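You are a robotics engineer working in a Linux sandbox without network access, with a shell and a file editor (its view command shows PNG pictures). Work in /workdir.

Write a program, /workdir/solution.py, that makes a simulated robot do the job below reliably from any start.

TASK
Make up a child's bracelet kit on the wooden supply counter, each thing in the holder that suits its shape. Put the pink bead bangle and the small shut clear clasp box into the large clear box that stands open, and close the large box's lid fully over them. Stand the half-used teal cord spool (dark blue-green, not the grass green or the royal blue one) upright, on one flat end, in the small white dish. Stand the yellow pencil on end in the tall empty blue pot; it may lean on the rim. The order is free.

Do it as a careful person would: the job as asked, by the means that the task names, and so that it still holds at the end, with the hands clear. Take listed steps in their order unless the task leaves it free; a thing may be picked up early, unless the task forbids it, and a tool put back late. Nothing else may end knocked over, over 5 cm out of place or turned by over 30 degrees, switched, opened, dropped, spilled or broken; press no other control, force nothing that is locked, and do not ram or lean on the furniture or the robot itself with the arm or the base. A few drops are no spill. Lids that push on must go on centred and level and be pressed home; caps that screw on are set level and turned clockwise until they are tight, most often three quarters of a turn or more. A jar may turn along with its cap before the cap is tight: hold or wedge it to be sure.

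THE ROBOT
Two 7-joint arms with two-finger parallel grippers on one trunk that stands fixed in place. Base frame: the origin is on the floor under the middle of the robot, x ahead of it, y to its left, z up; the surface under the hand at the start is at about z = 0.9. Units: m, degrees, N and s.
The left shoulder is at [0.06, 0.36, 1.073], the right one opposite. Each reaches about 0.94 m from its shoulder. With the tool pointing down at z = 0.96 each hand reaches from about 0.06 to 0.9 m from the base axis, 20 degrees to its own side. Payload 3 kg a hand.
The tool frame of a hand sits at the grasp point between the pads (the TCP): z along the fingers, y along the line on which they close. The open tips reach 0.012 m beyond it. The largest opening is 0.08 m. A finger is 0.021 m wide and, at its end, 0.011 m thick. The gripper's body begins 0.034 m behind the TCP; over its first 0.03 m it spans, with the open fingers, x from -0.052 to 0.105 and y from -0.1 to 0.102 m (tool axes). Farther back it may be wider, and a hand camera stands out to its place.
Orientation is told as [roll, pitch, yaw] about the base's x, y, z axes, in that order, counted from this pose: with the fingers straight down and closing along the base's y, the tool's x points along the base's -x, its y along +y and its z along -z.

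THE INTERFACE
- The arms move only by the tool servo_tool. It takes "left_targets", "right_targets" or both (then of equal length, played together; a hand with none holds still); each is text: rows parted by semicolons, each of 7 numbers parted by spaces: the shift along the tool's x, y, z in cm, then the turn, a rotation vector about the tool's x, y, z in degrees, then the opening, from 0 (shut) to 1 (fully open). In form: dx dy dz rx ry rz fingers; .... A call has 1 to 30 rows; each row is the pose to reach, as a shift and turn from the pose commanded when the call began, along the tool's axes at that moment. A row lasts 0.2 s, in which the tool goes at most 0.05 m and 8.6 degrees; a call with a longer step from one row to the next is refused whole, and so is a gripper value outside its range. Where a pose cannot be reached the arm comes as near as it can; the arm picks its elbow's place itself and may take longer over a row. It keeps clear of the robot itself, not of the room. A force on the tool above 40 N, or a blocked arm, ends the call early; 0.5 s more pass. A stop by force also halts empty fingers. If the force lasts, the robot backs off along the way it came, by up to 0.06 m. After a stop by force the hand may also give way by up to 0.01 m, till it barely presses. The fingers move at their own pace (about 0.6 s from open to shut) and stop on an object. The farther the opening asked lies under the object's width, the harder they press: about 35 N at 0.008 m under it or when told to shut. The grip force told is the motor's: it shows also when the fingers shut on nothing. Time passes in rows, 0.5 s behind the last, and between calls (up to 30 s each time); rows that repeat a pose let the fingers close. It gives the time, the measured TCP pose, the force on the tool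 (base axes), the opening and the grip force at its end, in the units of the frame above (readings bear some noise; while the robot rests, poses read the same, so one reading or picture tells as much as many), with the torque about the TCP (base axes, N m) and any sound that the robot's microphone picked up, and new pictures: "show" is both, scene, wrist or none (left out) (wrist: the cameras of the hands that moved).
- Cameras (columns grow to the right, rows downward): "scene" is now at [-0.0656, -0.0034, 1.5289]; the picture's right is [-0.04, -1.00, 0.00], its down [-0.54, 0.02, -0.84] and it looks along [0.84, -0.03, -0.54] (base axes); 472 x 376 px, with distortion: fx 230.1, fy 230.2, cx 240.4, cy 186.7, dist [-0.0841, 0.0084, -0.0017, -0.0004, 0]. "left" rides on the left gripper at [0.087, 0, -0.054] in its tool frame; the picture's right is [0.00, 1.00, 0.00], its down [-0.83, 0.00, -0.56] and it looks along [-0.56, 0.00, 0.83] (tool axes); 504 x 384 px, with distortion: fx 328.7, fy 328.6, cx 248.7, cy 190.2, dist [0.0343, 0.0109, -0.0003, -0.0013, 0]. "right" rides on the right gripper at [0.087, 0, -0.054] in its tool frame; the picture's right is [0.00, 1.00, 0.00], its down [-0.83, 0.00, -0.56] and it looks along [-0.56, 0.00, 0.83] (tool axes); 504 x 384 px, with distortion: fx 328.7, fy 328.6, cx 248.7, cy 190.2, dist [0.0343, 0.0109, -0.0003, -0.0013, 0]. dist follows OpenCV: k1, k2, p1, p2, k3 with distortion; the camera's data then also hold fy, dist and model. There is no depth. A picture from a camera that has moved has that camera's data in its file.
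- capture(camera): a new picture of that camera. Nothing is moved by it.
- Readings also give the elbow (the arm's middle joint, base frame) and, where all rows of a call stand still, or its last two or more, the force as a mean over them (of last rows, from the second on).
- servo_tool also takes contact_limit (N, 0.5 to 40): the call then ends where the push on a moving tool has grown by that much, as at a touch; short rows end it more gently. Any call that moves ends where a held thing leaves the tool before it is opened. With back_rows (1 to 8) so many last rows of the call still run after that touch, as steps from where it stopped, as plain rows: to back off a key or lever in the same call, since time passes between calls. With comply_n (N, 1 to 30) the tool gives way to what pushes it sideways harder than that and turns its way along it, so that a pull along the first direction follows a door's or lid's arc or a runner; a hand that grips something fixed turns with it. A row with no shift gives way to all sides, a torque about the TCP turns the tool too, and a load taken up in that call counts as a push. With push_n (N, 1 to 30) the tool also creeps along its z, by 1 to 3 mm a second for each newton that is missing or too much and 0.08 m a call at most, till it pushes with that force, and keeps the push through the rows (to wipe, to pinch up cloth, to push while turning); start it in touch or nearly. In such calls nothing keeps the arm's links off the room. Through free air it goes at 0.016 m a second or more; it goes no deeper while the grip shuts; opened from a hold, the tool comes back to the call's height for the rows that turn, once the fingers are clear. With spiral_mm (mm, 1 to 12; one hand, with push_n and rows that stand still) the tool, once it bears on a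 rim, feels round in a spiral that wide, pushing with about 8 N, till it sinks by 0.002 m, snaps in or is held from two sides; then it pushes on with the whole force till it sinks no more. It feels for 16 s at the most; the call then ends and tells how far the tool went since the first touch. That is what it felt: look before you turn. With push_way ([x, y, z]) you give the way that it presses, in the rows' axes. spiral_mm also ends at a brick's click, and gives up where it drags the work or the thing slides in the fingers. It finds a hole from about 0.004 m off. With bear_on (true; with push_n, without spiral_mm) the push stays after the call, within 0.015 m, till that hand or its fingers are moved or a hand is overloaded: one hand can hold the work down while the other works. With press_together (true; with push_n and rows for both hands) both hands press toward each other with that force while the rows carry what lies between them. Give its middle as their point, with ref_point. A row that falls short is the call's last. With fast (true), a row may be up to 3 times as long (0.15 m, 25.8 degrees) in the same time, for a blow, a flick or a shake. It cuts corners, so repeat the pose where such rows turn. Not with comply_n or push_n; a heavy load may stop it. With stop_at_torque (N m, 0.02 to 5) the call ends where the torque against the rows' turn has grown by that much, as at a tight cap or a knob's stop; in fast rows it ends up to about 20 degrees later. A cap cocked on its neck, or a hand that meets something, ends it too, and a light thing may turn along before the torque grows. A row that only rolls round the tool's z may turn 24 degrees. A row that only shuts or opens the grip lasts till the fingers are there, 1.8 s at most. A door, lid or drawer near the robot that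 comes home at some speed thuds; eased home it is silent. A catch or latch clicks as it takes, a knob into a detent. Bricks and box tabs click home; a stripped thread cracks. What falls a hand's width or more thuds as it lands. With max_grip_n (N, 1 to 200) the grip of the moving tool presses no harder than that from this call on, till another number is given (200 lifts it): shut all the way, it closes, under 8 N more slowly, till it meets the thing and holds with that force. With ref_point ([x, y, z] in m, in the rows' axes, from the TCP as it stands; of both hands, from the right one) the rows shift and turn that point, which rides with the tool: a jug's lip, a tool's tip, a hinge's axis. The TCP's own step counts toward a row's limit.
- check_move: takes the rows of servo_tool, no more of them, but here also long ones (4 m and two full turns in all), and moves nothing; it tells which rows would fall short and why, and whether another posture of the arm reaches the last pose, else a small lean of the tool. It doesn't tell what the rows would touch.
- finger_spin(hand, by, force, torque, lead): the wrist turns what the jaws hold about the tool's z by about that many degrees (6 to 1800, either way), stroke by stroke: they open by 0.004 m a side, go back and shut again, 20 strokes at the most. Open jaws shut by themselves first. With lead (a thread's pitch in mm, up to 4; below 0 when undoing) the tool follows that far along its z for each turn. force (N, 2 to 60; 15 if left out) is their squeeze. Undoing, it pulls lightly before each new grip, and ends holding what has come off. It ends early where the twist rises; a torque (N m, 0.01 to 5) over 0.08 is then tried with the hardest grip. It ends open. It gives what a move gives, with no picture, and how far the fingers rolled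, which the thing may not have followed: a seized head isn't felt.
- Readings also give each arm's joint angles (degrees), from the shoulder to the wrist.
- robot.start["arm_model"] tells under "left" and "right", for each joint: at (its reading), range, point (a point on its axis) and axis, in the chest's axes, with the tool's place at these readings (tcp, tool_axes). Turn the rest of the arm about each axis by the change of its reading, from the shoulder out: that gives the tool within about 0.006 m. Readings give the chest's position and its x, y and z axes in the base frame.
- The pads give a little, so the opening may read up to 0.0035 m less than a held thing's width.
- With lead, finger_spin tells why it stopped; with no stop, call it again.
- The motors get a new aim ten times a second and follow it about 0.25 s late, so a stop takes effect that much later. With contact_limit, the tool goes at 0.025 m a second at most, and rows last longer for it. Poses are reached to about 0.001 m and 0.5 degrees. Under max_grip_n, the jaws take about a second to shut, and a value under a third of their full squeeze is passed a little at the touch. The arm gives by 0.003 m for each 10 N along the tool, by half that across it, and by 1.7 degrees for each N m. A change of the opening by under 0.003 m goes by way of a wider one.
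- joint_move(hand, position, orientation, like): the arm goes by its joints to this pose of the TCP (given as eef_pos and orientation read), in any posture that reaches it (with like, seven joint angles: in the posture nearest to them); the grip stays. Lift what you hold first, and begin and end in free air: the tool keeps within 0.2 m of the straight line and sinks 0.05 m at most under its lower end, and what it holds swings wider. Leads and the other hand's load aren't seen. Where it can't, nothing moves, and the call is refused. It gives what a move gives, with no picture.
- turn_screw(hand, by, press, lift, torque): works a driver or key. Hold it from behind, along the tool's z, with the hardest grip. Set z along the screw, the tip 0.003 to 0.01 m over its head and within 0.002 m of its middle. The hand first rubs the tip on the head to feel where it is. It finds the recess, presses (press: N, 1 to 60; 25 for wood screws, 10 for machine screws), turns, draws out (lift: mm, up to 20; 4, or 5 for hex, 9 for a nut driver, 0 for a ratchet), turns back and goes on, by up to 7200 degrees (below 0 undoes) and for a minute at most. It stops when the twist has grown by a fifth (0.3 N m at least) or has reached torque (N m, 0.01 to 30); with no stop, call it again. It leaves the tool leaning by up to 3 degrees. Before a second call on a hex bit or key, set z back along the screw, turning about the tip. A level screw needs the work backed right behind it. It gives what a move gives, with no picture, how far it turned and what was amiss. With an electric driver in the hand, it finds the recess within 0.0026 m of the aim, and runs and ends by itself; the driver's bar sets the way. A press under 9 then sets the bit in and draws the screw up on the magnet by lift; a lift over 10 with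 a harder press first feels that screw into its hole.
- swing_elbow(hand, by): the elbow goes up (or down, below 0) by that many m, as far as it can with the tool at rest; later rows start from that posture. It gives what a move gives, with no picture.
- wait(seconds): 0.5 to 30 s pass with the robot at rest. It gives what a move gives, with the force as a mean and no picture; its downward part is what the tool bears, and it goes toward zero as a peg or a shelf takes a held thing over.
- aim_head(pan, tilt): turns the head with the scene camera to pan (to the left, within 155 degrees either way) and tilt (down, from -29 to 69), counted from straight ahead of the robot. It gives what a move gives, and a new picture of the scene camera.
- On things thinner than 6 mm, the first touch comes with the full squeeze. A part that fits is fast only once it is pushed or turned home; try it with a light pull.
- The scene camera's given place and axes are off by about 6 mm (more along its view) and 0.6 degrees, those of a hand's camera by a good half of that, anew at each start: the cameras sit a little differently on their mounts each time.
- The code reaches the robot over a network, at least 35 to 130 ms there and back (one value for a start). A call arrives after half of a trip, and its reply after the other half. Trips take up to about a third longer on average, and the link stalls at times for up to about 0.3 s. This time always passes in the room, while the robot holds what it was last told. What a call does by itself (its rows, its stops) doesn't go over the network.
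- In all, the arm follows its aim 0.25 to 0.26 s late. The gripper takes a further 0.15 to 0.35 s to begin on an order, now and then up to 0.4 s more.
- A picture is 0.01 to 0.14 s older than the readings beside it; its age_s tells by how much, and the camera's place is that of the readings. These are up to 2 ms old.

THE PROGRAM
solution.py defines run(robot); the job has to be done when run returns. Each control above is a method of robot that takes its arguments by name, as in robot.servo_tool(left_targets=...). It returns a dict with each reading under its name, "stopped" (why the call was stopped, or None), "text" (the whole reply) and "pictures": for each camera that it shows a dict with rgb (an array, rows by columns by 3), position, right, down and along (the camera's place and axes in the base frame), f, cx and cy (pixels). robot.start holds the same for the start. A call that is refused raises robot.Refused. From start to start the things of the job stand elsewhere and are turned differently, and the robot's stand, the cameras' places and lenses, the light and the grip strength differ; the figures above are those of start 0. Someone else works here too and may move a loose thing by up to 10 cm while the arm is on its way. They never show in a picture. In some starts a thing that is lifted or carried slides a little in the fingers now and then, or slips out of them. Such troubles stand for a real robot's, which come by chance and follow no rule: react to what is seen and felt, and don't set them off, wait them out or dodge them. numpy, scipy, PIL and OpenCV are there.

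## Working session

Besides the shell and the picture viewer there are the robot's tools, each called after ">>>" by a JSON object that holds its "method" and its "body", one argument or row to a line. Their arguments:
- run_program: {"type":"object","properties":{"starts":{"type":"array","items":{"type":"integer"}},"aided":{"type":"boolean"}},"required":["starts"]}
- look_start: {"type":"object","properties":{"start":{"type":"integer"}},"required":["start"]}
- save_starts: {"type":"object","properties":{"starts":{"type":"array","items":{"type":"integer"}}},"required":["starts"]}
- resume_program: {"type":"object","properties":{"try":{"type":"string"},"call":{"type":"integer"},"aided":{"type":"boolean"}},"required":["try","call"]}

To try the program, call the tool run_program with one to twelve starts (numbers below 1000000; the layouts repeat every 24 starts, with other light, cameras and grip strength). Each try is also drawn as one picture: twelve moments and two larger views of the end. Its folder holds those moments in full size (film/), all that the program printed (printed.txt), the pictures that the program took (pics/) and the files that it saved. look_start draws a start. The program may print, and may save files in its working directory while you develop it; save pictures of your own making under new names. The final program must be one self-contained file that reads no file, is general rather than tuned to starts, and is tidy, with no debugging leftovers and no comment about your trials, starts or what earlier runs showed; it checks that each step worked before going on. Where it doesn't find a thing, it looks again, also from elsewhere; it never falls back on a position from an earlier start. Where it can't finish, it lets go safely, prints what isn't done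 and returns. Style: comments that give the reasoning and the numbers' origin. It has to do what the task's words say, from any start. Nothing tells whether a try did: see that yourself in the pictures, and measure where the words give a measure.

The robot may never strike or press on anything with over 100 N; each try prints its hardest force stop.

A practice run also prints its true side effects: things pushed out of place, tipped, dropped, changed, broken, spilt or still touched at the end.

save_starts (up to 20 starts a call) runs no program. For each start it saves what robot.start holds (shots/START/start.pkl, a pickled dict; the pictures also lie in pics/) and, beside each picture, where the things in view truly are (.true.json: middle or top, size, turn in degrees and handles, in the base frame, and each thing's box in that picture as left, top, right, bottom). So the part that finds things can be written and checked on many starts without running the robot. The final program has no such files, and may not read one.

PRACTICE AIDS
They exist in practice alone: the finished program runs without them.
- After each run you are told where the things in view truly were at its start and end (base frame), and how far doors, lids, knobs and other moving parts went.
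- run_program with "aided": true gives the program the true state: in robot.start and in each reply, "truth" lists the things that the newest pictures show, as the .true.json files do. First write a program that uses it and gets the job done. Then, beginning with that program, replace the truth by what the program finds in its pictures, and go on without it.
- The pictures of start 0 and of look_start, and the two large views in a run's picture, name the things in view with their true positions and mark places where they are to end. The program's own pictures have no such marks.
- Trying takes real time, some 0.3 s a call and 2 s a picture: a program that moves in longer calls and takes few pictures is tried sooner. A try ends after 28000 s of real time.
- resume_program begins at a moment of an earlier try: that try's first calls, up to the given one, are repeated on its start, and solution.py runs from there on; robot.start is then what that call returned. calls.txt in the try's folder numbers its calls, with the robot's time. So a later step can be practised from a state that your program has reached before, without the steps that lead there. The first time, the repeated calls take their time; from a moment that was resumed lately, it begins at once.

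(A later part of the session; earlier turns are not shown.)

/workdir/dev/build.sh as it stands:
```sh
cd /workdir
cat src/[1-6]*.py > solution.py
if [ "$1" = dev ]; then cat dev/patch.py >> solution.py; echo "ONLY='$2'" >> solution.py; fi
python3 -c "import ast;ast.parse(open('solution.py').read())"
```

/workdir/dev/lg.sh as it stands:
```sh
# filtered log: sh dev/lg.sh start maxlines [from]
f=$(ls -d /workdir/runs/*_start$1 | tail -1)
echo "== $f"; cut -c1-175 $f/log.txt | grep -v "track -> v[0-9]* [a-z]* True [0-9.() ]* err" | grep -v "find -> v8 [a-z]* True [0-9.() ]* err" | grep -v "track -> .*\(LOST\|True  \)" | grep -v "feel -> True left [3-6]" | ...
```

>>> {"method": "run_program", "body": {
  "starts": [109,110,111]
}}

```text
start 109: the program ran to its end; ended at 280 s after 133 calls; force stops 0; side effects: none; picture: runs/018_start109/film.png
truly, at the start (base frame, m): bead bangle middle [0.51, -0.146, 0.904], turned 75.0 degrees; card box middle [0.738, -0.177, 0.918], turned -84.0 degrees; clasp box middle [0.571, -0.33, 0.904], turned -46.0 degrees; card box lid middle [0.806, -0.17, 0.991], turned to 100.1 degrees (shut 0.0, open 170.0); half-used cord spool middle [0.669, 0.102, 0.923], turned 169.0 degrees; sorting dish middle [0.528, 0.136, 0.916], turned -151.0 degrees; pencil middle [0.523, 0.298, 0.904], turned -101.0 degrees; spare tool pot middle [0.698, 0.252, 0.955], turned -68.0 degrees; clasp box lid middle [0.57, -0.33, 0.912], turned to -0.0 degrees (shut 0.0, open 170.0); lobster clasp middle [0.587, -0.347, 0.903], turned 126.0 degrees; lobster clasp middle [0.596, -0.339, 0.903], turned -59.0 degrees; lobster clasp middle [0.58, -0.355, 0.903], turned -38.0 degrees
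truly, at the end (base frame, m): bead bangle middle [0.73, -0.21, 0.906], turned 111.0 degrees; card box middle [0.737, -0.177, 0.918], turned -84.0 degrees; clasp box middle [0.726, -0.131, 0.906], turned 6.0 degrees; card box lid middle [0.737, -0.177, 0.939], turned to -0.0 degrees (shut 0.0, open 170.0); half-used cord spool middle [0.523, 0.13, 0.927], turned 169.0 degrees; sorting dish middle [0.526, 0.134, 0.916], turned -151.0 degrees; pencil middle [0.729, 0.284, 0.987], turned -129.0 degrees; spare tool pot middle [0.698, 0.252, 0.955], turned -68.0 degrees
truly, parts that move: card box lid turns from 0 (shut) to 170 (open) degrees: 100.1 at the start, -0 to 100.2 on the way, -0 at the end; clasp box lid turns from 0 (shut) to 170 (open) degrees: -0 at the start, -0 to -0 on the way, -0 at the end; spray bottle trigger turns from 0 (shut) to 20 (open) degrees: -0 at the start, -0 to -0 on the way, -0 at the end; top supply unit drawer slides from 0 (shut) to 475 (open) mm: 0 at the start, 0 to 0 on the way, 0 at the end; second supply unit drawer slides from 0 (shut) to 475 (open) mm: 0 at the start, 0 to 0 on the way, 0 at the end; dial turns from 0 (shut) to 355 (open) degrees: 0 at the start, 0 to 0 on the way, 0 at the end
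The kit is made up.

start 110: the program ran to its end; ended at 319 s after 138 calls; force stops 0; side effects: none; picture: runs/018_start110/film.png
truly, at the start (base frame, m): bead bangle middle [0.693, -0.423, 0.904], turned 10.0 degrees; card box middle [0.627, -0.069, 0.918], turned -178.0 degrees; clasp box middle [0.602, -0.33, 0.904], turned -97.0 degrees; card box lid middle [0.63, -0.138, 0.991], turned to 100.1 degrees (shut 0.0, open 170.0); half-used cord spool middle [0.714, 0.15, 0.923], turned -32.0 degrees; sorting dish middle [0.807, 0.028, 0.916], turned -1.0 degrees; pencil middle [0.524, 0.171, 0.904], turned -78.0 degrees; spare tool pot middle [0.733, 0.335, 0.955], turned 18.0 degrees; clasp box lid middle [0.601, -0.33, 0.912], turned to -0.0 degrees (shut 0.0, open 170.0); lobster clasp middle [0.588, -0.352, 0.903], turned -89.0 degrees; lobster clasp middle [0.599, -0.353, 0.903], turned 75.0 degrees; bead jar lid middle [0.85, 0.21, 0.994], turned -90.0 degrees; lobster clasp middle [0.61, -0.355, 0.903], turned -112.0 degrees; spray bottle trigger middle [0.864, -0.304, 1.125], turned to -0.0 degrees (shut 0.0, open 20.0); bead jar middle [0.85, 0.21, 0.949], turned -90.0 degrees
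truly, at the end (base frame, m): bead bangle middle [0.596, -0.059, 0.906], turned -77.0 degrees; card box middle [0.627, -0.069, 0.918], turned -178.0 degrees; clasp box middle [0.673, -0.058, 0.906], turned -88.0 degrees; card box lid middle [0.627, -0.069, 0.939], turned to -0.0 degrees (shut 0.0, open 170.0); half-used cord spool middle [0.809, 0.028, 0.927], turned -62.0 degrees; sorting dish middle [0.807, 0.028, 0.916], turned -1.0 degrees; pencil middle [0.686, 0.337, 0.988], turned 178.0 degrees; spare tool pot middle [0.734, 0.335, 0.955], turned 18.0 degrees
truly, parts that move: card box lid turns from 0 (shut) to 170 (open) degrees: 100.1 at the start, -0 to 100.2 on the way, -0 at the end; clasp box lid turns from 0 (shut) to 170 (open) degrees: -0 at the start, -0 to -0 on the way, -0 at the end; spray bottle trigger turns from 0 (shut) to 20 (open) degrees: -0 at the start, -0 to -0 on the way, -0 at the end; top supply unit drawer slides from 0 (shut) to 475 (open) mm: 0 at the start, 0 to 0 on the way, 0 at the end; second supply unit drawer slides from 0 (shut) to 475 (open) mm: 0 at the start, 0 to 0 on the way, 0 at the end; dial turns from 0 (shut) to 355 (open) degrees: 0 at the start, 0 to 0 on the way, 0 at the end
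The kit is made up.

start 111: the program ran to its end; ended at 303 s after 136 calls; force stops 0; side effects: none; picture: runs/018_start111/film.png
truly, at the start (base frame, m): bead bangle middle [0.512, -0.414, 0.904], turned 53.0 degrees; card box middle [0.648, -0.232, 0.918], turned -130.0 degrees; clasp box middle [0.802, -0.537, 0.904], turned 29.0 degrees; card box lid middle [0.7, -0.276, 0.991], turned to 100.1 degrees (shut 0.0, open 170.0); half-used cord spool middle [0.622, -0.013, 0.923], turned 6.0 degrees; sorting dish middle [0.896, -0.007, 0.916], turned -101.0 degrees; pencil middle [0.533, 0.013, 0.904], turned 102.0 degrees; spare tool pot middle [0.723, 0.239, 0.955], turned -176.0 degrees; spray bottle trigger middle [0.864, -0.354, 1.125], turned to -0.0 degrees (shut 0.0, open 20.0)
truly, at the end (base frame, m): bead bangle middle [0.619, -0.25, 0.906], turned 95.0 degrees; card box middle [0.648, -0.232, 0.918], turned -131.0 degrees; clasp box middle [0.672, -0.192, 0.906], turned -40.0 degrees; card box lid middle [0.648, -0.232, 0.939], turned to -0.0 degrees (shut 0.0, open 170.0); half-used cord spool middle [0.896, -0.007, 0.927], turned 63.0 degrees; sorting dish middle [0.896, -0.007, 0.916], turned -101.0 degrees; pencil middle [0.688, 0.208, 0.988], turned -138.0 degrees; spare tool pot middle [0.723, 0.239, 0.955], turned -176.0 degrees
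truly, parts that move: card box lid turns from 0 (shut) to 170 (open) degrees: 100.1 at the start, -0 to 100.2 on the way, -0 at the end; spray bottle trigger turns from 0 (shut) to 20 (open) degrees: -0 at the start, -0 to -0 on the way, -0 at the end; clasp box lid turns from 0 (shut) to 170 (open) degrees: -0 at the start, -0 to -0 on the way, -0 at the end; top supply unit drawer slides from 0 (shut) to 475 (open) mm: 0 at the start, 0 to 0 on the way, 0 at the end; supply cupboard door turns from 0 (shut) to 108 (open) degrees: 0 at the start, 0 to 0 on the way, 0 at the end; second supply unit drawer slides from 0 (shut) to 475 (open) mm: 0 at the start, 0 to 0 on the way, 0 at the end
The kit is made up.
```

View /workdir/runs/018_start109/film.png

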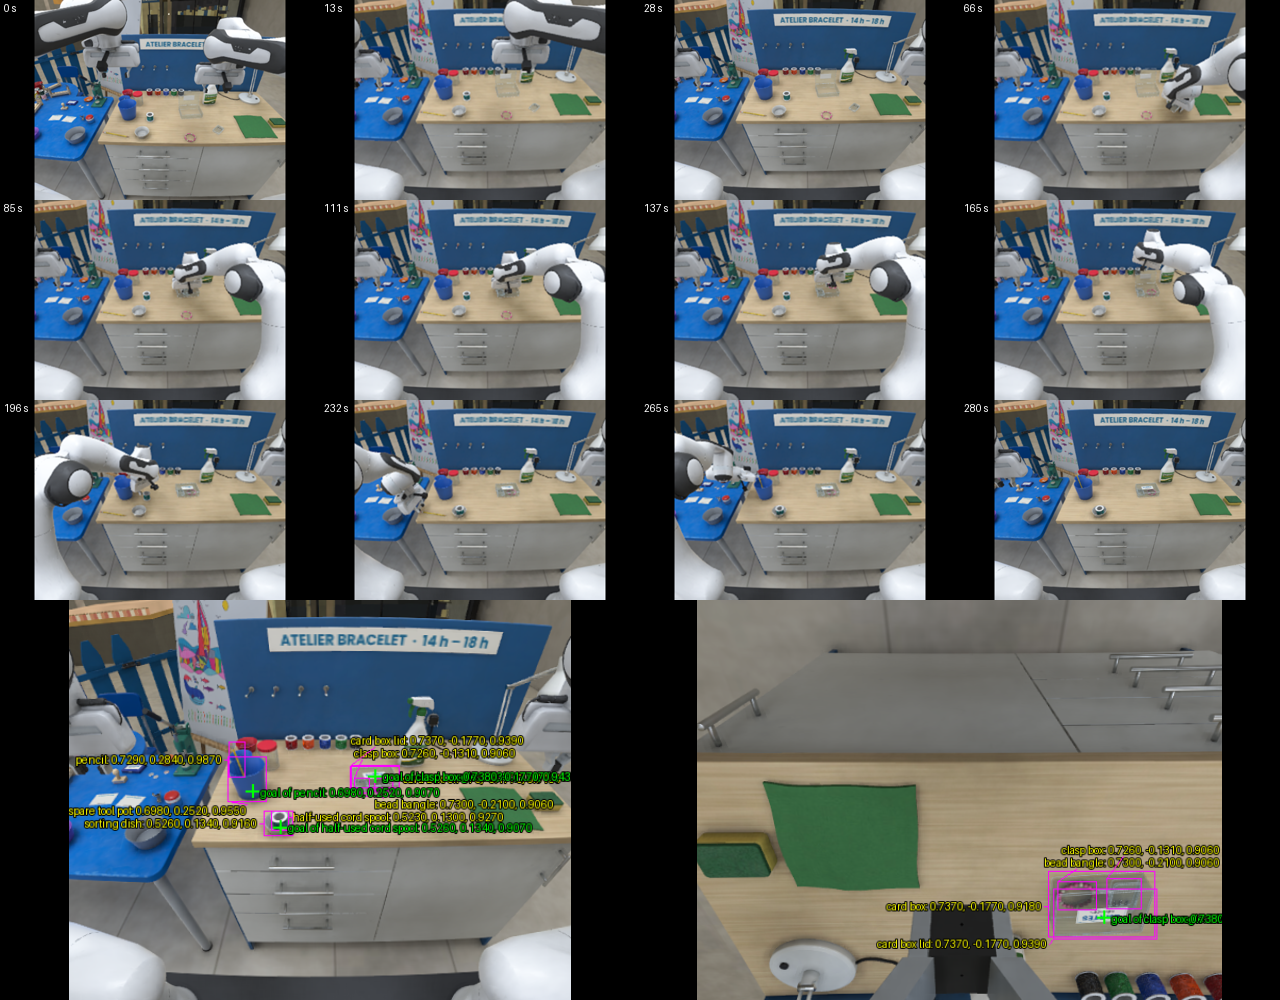

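```bash
cd /workdir; cp solution.py old/clean_018.py; sh dev/build.sh dev
```

```text
(no output)
```

```bash
cd /workdir && wc -l src/*.py && tail -5 solution.py && ls
```

```text
  166 src/1_head.py
  236 src/2a_view.py
   99 src/2b_shapes.py
  224 src/3_arm.py
  194 src/4_sight.py
  408 src/5_plan.py
  371 src/6_job.py
 1698 total
    D.job=Job(Spy(robot)); t=time.process_time()
    try: D.job.work()
    except Exception: log(traceback.format_exc()); raise
    log('END cpu %.0f'%(time.process_time()-t))
ONLY=''
dev
old
pics
runs
shots
solution.py
src
start0
```

>>> {"method": "run_program", "body": {
  "starts": [102,103,104,105,106],
  "aided": true
}}

```text
start 102: the program ran to its end; ended at 298 s after 137 calls; force stops 0; side effects: none; picture: runs/019_start102/film.png
truly, at the start (base frame, m): bead bangle middle [0.712, -0.344, 0.904], turned -178.0 degrees; card box middle [0.728, -0.022, 0.918], turned -179.0 degrees; clasp box middle [0.592, -0.345, 0.904], turned -164.0 degrees; card box lid middle [0.729, -0.091, 0.991], turned to 100.1 degrees (shut 0.0, open 170.0); half-used cord spool middle [0.691, 0.172, 0.923], turned 61.0 degrees; sorting dish middle [0.862, 0.078, 0.916], turned -96.0 degrees; pencil middle [0.572, 0.141, 0.904], turned 134.0 degrees; spare tool pot middle [0.745, 0.299, 0.955], turned -168.0 degrees; spray bottle trigger middle [0.914, -0.304, 1.125], turned to -0.0 degrees (shut 0.0, open 20.0); clasp box lid middle [0.592, -0.345, 0.912], turned to -0.0 degrees (shut 0.0, open 170.0); lobster clasp middle [0.566, -0.341, 0.903], turned -156.0 degrees; lobster clasp middle [0.569, -0.351, 0.903], turned 7.0 degrees; lobster clasp middle [0.572, -0.362, 0.903], turned -177.0 degrees; spray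 bottle middle [0.92, -0.34, 1.035], turned -80.0 degrees
truly, at the end (base frame, m): bead bangle middle [0.695, -0.012, 0.906], turned 90.0 degrees; card box middle [0.728, -0.022, 0.918], turned -179.0 degrees; clasp box middle [0.772, -0.018, 0.906], turned 91.0 degrees; card box lid middle [0.728, -0.022, 0.939], turned to -0.0 degrees (shut 0.0, open 170.0); half-used cord spool middle [0.858, 0.077, 0.927], turned 24.0 degrees; sorting dish middle [0.862, 0.078, 0.916], turned -96.0 degrees; pencil middle [0.746, 0.314, 0.969], turned 90.0 degrees; spare tool pot middle [0.745, 0.299, 0.955], turned -168.0 degrees
truly, parts that move: card box lid turns from 0 (shut) to 170 (open) degrees: 100.1 at the start, -0 to 100.2 on the way, -0 at the end; spray bottle trigger turns from 0 (shut) to 20 (open) degrees: -0 at the start, -0 to -0 on the way, -0 at the end; clasp box lid turns from 0 (shut) to 170 (open) degrees: -0 at the start, -0 to -0 on the way, -0 at the end; top supply unit drawer slides from 0 (shut) to 475 (open) mm: 0 at the start, 0 to 0 on the way, 0 at the end; second supply unit drawer slides from 0 (shut) to 475 (open) mm: 0 at the start, 0 to 0 on the way, 0 at the end
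The kit is made up.

start 103: the program ran to its end; ended at 283 s after 137 calls; force stops 0; side effects: none; picture: runs/019_start103/film.png
truly, at the start (base frame, m): bead bangle middle [0.542, -0.417, 0.904], turned -81.0 degrees; card box middle [0.54, -0.148, 0.918], turned -66.0 degrees; clasp box middle [0.639, -0.415, 0.904], turned -112.0 degrees; card box lid middle [0.602, -0.12, 0.991], turned to 100.1 degrees (shut 0.0, open 170.0); half-used cord spool middle [0.772, -0.09, 0.923], turned 112.0 degrees; sorting dish middle [0.799, 0.093, 0.916], turned -124.0 degrees; pencil middle [0.511, 0.142, 0.904], turned 34.0 degrees; spare tool pot middle [0.595, 0.311, 0.955], turned -102.0 degrees; spray bottle trigger middle [0.814, -0.304, 1.125], turned to -0.0 degrees (shut 0.0, open 20.0); clasp box lid middle [0.639, -0.415, 0.912], turned to -0.0 degrees (shut 0.0, open 170.0); lobster clasp middle [0.62, -0.433, 0.903], turned -104.0 degrees; spray bottle middle [0.82, -0.34, 1.035], turned -80.0 degrees; lobster clasp middle [0.63, -0.436, 0.903], turned 58.0 degrees; lobster clasp middle [0.641, -0.441, 0.903], turned -125.0 degrees; bead jar lid middle [0.8, 0.21, 0.994], turned -90.0 degrees
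truly, at the end (base frame, m): bead bangle middle [0.515, -0.124, 0.906], turned -84.0 degrees; card box middle [0.54, -0.148, 0.918], turned -66.0 degrees; clasp box middle [0.551, -0.193, 0.906], turned -155.0 degrees; card box lid middle [0.54, -0.148, 0.939], turned to -0.0 degrees (shut 0.0, open 170.0); half-used cord spool middle [0.801, 0.092, 0.927], turned 175.0 degrees; sorting dish middle [0.799, 0.093, 0.916], turned -124.0 degrees; pencil middle [0.548, 0.311, 0.987], turned -3.0 degrees; spare tool pot middle [0.595, 0.311, 0.955], turned -103.0 degrees; microfibre cloth middle [0.557, -0.582, 0.903]
truly, parts that move: card box lid turns from 0 (shut) to 170 (open) degrees: 100.1 at the start, -0 to 100.2 on the way, -0 at the end; spray bottle trigger turns from 0 (shut) to 20 (open) degrees: -0 at the start, -0 to -0 on the way, -0 at the end; clasp box lid turns from 0 (shut) to 170 (open) degrees: -0 at the start, -0 to -0 on the way, -0 at the end; top supply unit drawer slides from 0 (shut) to 475 (open) mm: 0 at the start, 0 to 0 on the way, 0 at the end; second supply unit drawer slides from 0 (shut) to 475 (open) mm: 0 at the start, 0 to 0 on the way, 0 at the end; supply cupboard door turns from 0 (shut) to 108 (open) degrees: 0 at the start, 0 to 0 on the way, 0 at the end
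The kit is made up.

start 104: the program ran to its end; ended at 283 s after 130 calls; force stops 0; side effects: none; picture: runs/019_start104/film.png
truly, at the start (base frame, m): bead bangle middle [0.749, -0.382, 0.904], turned -137.0 degrees; card box middle [0.594, -0.21, 0.918], turned -5.0 degrees; clasp box middle [0.762, -0.248, 0.904], turned -8.0 degrees; card box lid middle [0.6, -0.142, 0.991], turned to 100.1 degrees (shut 0.0, open 170.0); half-used cord spool middle [0.613, -0.028, 0.923], turned 46.0 degrees; sorting dish middle [0.867, -0.069, 0.916], turned -136.0 degrees; pencil middle [0.528, 0.191, 0.904], turned 133.0 degrees; spare tool pot middle [0.696, 0.159, 0.955], turned 136.0 degrees; spray bottle trigger middle [0.864, -0.304, 1.125], turned to -0.0 degrees (shut 0.0, open 20.0); microfibre cloth middle [0.607, -0.582, 0.903]
truly, at the end (base frame, m): bead bangle middle [0.561, -0.219, 0.906], turned -98.0 degrees; card box middle [0.594, -0.21, 0.918], turned -5.0 degrees; clasp box middle [0.639, -0.224, 0.906], turned 85.0 degrees; card box lid middle [0.594, -0.21, 0.939], turned to -0.0 degrees (shut 0.0, open 170.0); half-used cord spool middle [0.865, -0.071, 0.927], turned 64.0 degrees; sorting dish middle [0.867, -0.07, 0.916], turned -136.0 degrees; pencil middle [0.686, 0.169, 0.97], turned 96.0 degrees; spare tool pot middle [0.695, 0.155, 0.955], turned 135.0 degrees
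truly, parts that move: card box lid turns from 0 (shut) to 170 (open) degrees: 100.1 at the start, -0 to 100.2 on the way, -0 at the end; spray bottle trigger turns from 0 (shut) to 20 (open) degrees: -0 at the start, -0 to -0 on the way, -0 at the end; clasp box lid turns from 0 (shut) to 170 (open) degrees: -0 at the start, -0 to -0 on the way, -0 at the end; top supply unit drawer slides from 0 (shut) to 475 (open) mm: 0 at the start, 0 to 0 on the way, 0 at the end; second supply unit drawer slides from 0 (shut) to 475 (open) mm: 0 at the start, 0 to 0 on the way, 0 at the end
The kit is made up.

start 105: the program ran to its end; ended at 376 s after 167 calls; force stops 0; side effects: none; picture: runs/019_start105/film.png
truly, at the start (base frame, m): bead bangle middle [0.558, -0.269, 0.904], turned 37.0 degrees; card box middle [0.738, -0.321, 0.918], turned 92.0 degrees; clasp box middle [0.894, -0.575, 0.904], turned -81.0 degrees; card box lid middle [0.67, -0.323, 0.991], turned to 100.1 degrees (shut 0.0, open 170.0); half-used cord spool middle [0.717, -0.002, 0.923], turned 66.0 degrees; sorting dish middle [0.927, -0.184, 0.916], turned 178.0 degrees; pencil middle [0.569, 0.13, 0.904], turned 89.0 degrees; spare tool pot middle [0.685, 0.203, 0.955], turned -72.0 degrees; spray bottle trigger middle [0.914, -0.304, 1.125], turned to -0.0 degrees (shut 0.0, open 20.0)
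truly, at the end (base frame, m): bead bangle middle [0.751, -0.351, 0.906], turned -158.0 degrees; card box middle [0.739, -0.321, 0.918], turned 92.0 degrees; clasp box middle [0.746, -0.273, 0.906], turned -178.0 degrees; card box lid middle [0.738, -0.321, 0.939], turned to -0.0 degrees (shut 0.0, open 170.0); half-used cord spool middle [0.927, -0.184, 0.927], turned 57.0 degrees; sorting dish middle [0.927, -0.184, 0.916], turned 178.0 degrees; pencil middle [0.639, 0.203, 0.988], turned -1.0 degrees; spare tool pot middle [0.685, 0.203, 0.955], turned -72.0 degrees
truly, parts that move: card box lid turns from 0 (shut) to 170 (open) degrees: 100.1 at the start, -0 to 100.2 on the way, -0 at the end; spray bottle trigger turns from 0 (shut) to 20 (open) degrees: -0 at the start, -0 to -0 on the way, -0 at the end; clasp box lid turns from 0 (shut) to 170 (open) degrees: -0 at the start, -0 to 0.1 on the way, -0 at the end; top supply unit drawer slides from 0 (shut) to 475 (open) mm: 0 at the start, 0 to 0 on the way, 0 at the end; second supply unit drawer slides from 0 (shut) to 475 (open) mm: 0 at the start, 0 to 0 on the way, 0 at the end
The kit is made up.

start 106: the program ran to its end; ended at 293 s after 134 calls; force stops 0; side effects: none; picture: runs/019_start106/film.png
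truly, at the start (base frame, m): bead bangle middle [0.526, -0.398, 0.904], turned 33.0 degrees; card box middle [0.624, -0.214, 0.918], turned 29.0 degrees; clasp box middle [0.756, -0.405, 0.904], turned -96.0 degrees; card box lid middle [0.59, -0.155, 0.991], turned to 100.1 degrees (shut 0.0, open 170.0); half-used cord spool middle [0.699, 0.143, 0.923], turned -73.0 degrees; sorting dish middle [0.797, 0.029, 0.916], turned 91.0 degrees; pencil middle [0.53, 0.157, 0.904], turned 83.0 degrees; spare tool pot middle [0.651, 0.291, 0.955], turned -173.0 degrees
truly, at the end (base frame, m): bead bangle middle [0.601, -0.239, 0.906], turned 48.0 degrees; card box middle [0.624, -0.215, 0.918], turned 29.0 degrees; clasp box middle [0.669, -0.201, 0.906], turned -60.0 degrees; card box lid middle [0.624, -0.214, 0.939], turned to -0.0 degrees (shut 0.0, open 170.0); half-used cord spool middle [0.797, 0.028, 0.927], turned -98.0 degrees; sorting dish middle [0.797, 0.029, 0.916], turned 91.0 degrees; pencil middle [0.608, 0.306, 0.986], turned -32.0 degrees; spare tool pot middle [0.651, 0.291, 0.955], turned -173.0 degrees
truly, parts that move: card box lid turns from 0 (shut) to 170 (open) degrees: 100.1 at the start, -0 to 100.2 on the way, -0 at the end; spray bottle trigger turns from 0 (shut) to 20 (open) degrees: -0 at the start, -0 to -0 on the way, -0 at the end; clasp box lid turns from 0 (shut) to 170 (open) degrees: -0 at the start, -0 to -0 on the way, -0 at the end; top supply unit drawer slides from 0 (shut) to 475 (open) mm: 0 at the start, 0 to 0 on the way, 0 at the end; supply cupboard door turns from 0 (shut) to 108 (open) degrees: 0 at the start, 0 to 0 on the way, 0 at the end; second supply unit drawer slides from 0 (shut) to 475 (open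) mm: 0 at the start, 0 to 0 on the way, 0 at the end
The kit is made up.
```

View /workdir/runs/019_start104/film.png

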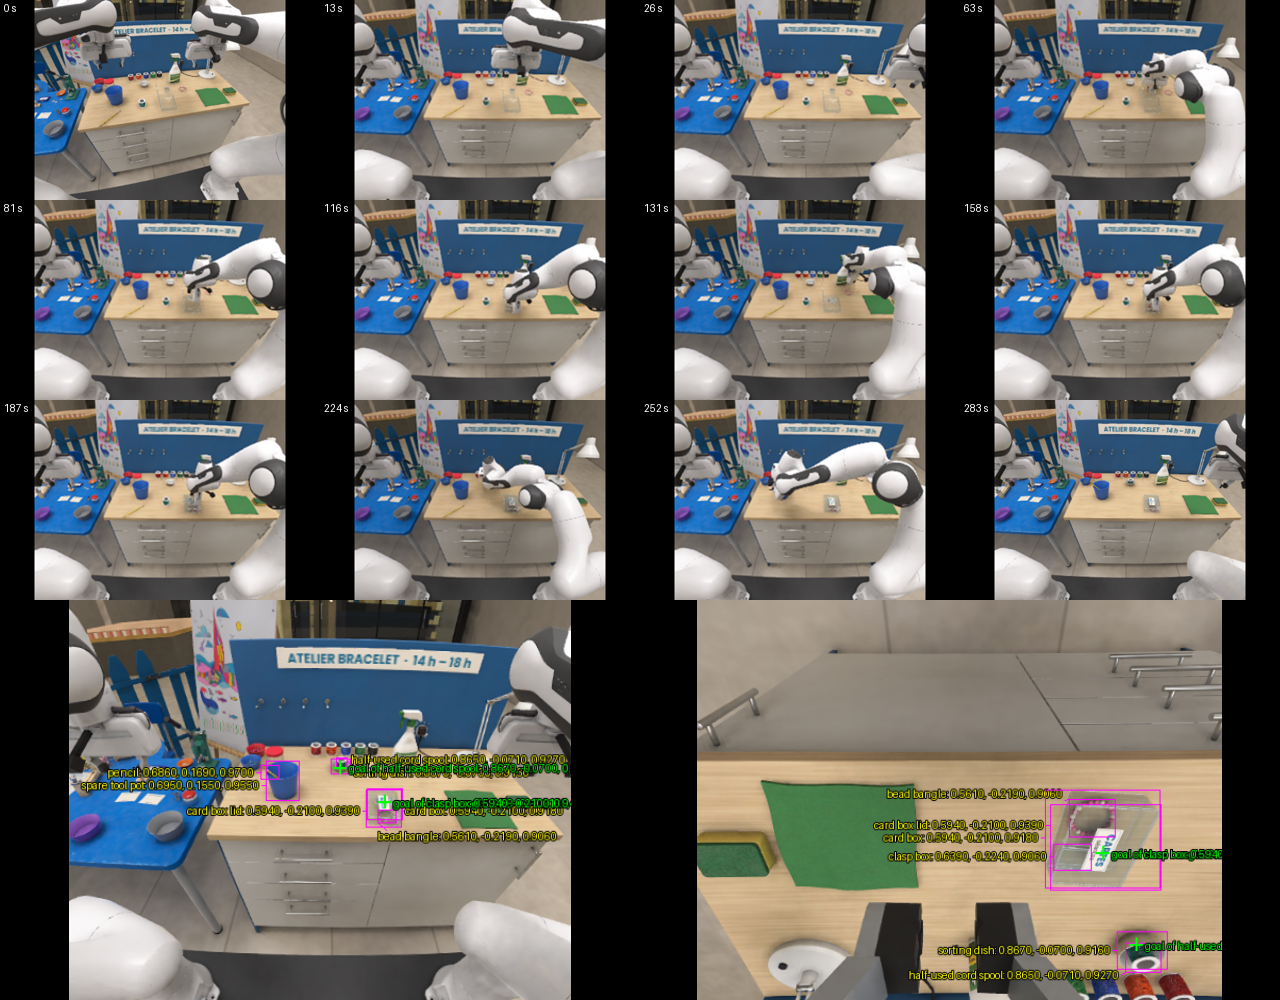

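```bash
cd /workdir && sh dev/lg.sh 104 80
```

```text
== /workdir/runs/019_start104
 20  26   choose -> clasp right  [  0.758  -0.248   0.913 -10.104   0.      0.   ] 
 35  84   land [ 0.6   -0.221  0.915 85.016  0.     0.   ] 
 46 116    feel -> False left 0.4 mm 
 47 122     ~~ clasp box [0.6, -0.221, 0.906] [0.639, -0.224, 0.906] 85.0 0
 47 122    feel -> False left 0.6 mm 
 50 125   make_room -> room 0.022 
 51 125   choose -> bangle right  [ 0.767 -0.402  0.913 45.     0.     0.   ] 
 65 151   land [ 0.588 -0.221  0.915 84.591  0.     0.   ] 
 71 162  swing_lid 10
 74 167   read_lid -> v19 True 100 0.85(0.97) 0.85(0.97) true 100.2 
 75 172   feel -> False left 0.2 mm 
 77 182   SOUND heard: thud
 78 187   feel -> True left 12.8 mm 
 84 192   read_lid -> v20 True 0 1.37(0.97) 1.37(0.97) true -0.0 
 84 192  swing_lid -> pressed True lid 0 
 85 192   choose -> spool right  [  0.61   -0.027   0.944 150.    -16.    -27.713] 
 91 204    feel -> False left 0.4 mm 
 98 214   land [  0.867  -0.071   0.948 168.     -6.653 -31.301] 
105 227   choose -> pencil right  [  0.487   0.235   0.916 132.063 -17.818 -16.079] 
115 248    check_move: right hand would fall short: row 1 (row 1: the arm would meet the other arm; short by 0.1 m and 0.0 degrees; another posture of the arm reaches the last
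119 256   read_hold -> v27 1.00(0.85) slide [  9.  -3. -18.] turn [-0. 19. -4.] err 4 -2 °8 tilt 79/79 
119 256   first -> NONE 
119 256   first -> NONE 
119 256   first -> NONE 
119 256   first -> NONE 
119 256   first -> NONE 
119 256   first -> NONE 
119 256   first -> NONE 
119 256   first -> NONE 
119 256   first -> NONE 
119 256   let_go !!
121 267     ~~ spare tool pot [0.696, 0.159, 0.955] [0.695, 0.154, 0.955] 135.0 0
121 267    feel -> False left 0.5 mm 
123 270   seek pencil
126 275     find -> v28 pencil False 0.31(0.97) 1.11(0.97) LOST 
129 278     find -> v29 pencil False 0.25(0.97) 1.11(0.91) LOST 
129 278     find -> v29 pencil True 0.28(1.00) 1.11(0.97) 1.11(0.91) 1.11(0.99) !! err 2 10 °17 tilt 57/57 
130 283  END cpu 69
```

```bash
cd /workdir && cat dev/lg.sh; awk '$1>=105' runs/019_start104/log.txt | cut -c1-220 | head -70; grep -c thud runs/019_start10*/log.txt
```

```text
# filtered log: sh dev/lg.sh start maxlines [from]
f=$(ls -d /workdir/runs/*_start$1 | tail -1)
echo "== $f"; cut -c1-175 $f/log.txt | grep -v "track -> v[0-9]* [a-z]* True [0-9.() ]* err" | grep -v "find -> v8 [a-z]* True [0-9.() ]* err" | grep -v "track -> .*\(LOST\|True  \)" | grep -v "feel -> True left [3-6]" | grep -v "read_hold -> v[0-9]* [0-9.() ]* slide .0. 0. 0.. turn .0. 0. 0.. err" | grep -v "\(take\|land\) -> True" | tail -n +${3:-3} | head -${2:-60}
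105 227   choose -> pencil right  [  0.487   0.235   0.916 132.063 -17.818 -16.079] 
107 235   track -> v25 pencil True 1.01(0.83) err -1 -1 °1 tilt 0/0 
109 237   track -> v26 pencil True 1.01(0.83) err -1 -2 °1 tilt 0/0 
111 242    feel -> True left 5.2 mm 
114 248   take -> True w 0.0061 
115 248    check_move: right hand would fall short: row 1 (row 1: the arm would meet the other arm; short by 0.1 m and 0.0 degrees; another posture of the arm reaches the last pose)
119 256   read_hold -> v27 1.00(0.85) slide [  9.  -3. -18.] turn [-0. 19. -4.] err 4 -2 °8 tilt 79/79 
119 256   track -> v27 pot True 1.09(0.95) err -5 -2 °0 tilt 0/0 
119 256   first -> NONE 
119 256   first -> NONE 
119 256   first -> NONE 
119 256   first -> NONE 
119 256   first -> NONE 
119 256   first -> NONE 
119 256   first -> NONE 
119 256   first -> NONE 
119 256   first -> NONE 
119 256   let_go !!
121 267     ~~ spare tool pot [0.696, 0.159, 0.955] [0.695, 0.154, 0.955] 135.0 0
121 267    feel -> False left 0.5 mm 
123 270   seek pencil
126 275     find -> v28 pencil False 0.31(0.97) 1.11(0.97) LOST 
126 275    track -> v28 pencil False  LOST 
129 278     find -> v29 pencil False 0.25(0.97) 1.11(0.91) LOST 
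129 278    track -> v29 pencil False  LOST 
129 278     find -> v29 pencil True 0.28(1.00) 1.11(0.97) 1.11(0.91) 1.11(0.99) !! err 2 10 °17 tilt 57/57 
129 278    track -> v29 pencil True  !! err 2 10 °17 tilt 57/57 
130 283  END cpu 69
runs/019_start102/log.txt:1
runs/019_start103/log.txt:1
runs/019_start104/log.txt:1
runs/019_start105/log.txt:1
runs/019_start106/log.txt:1
```

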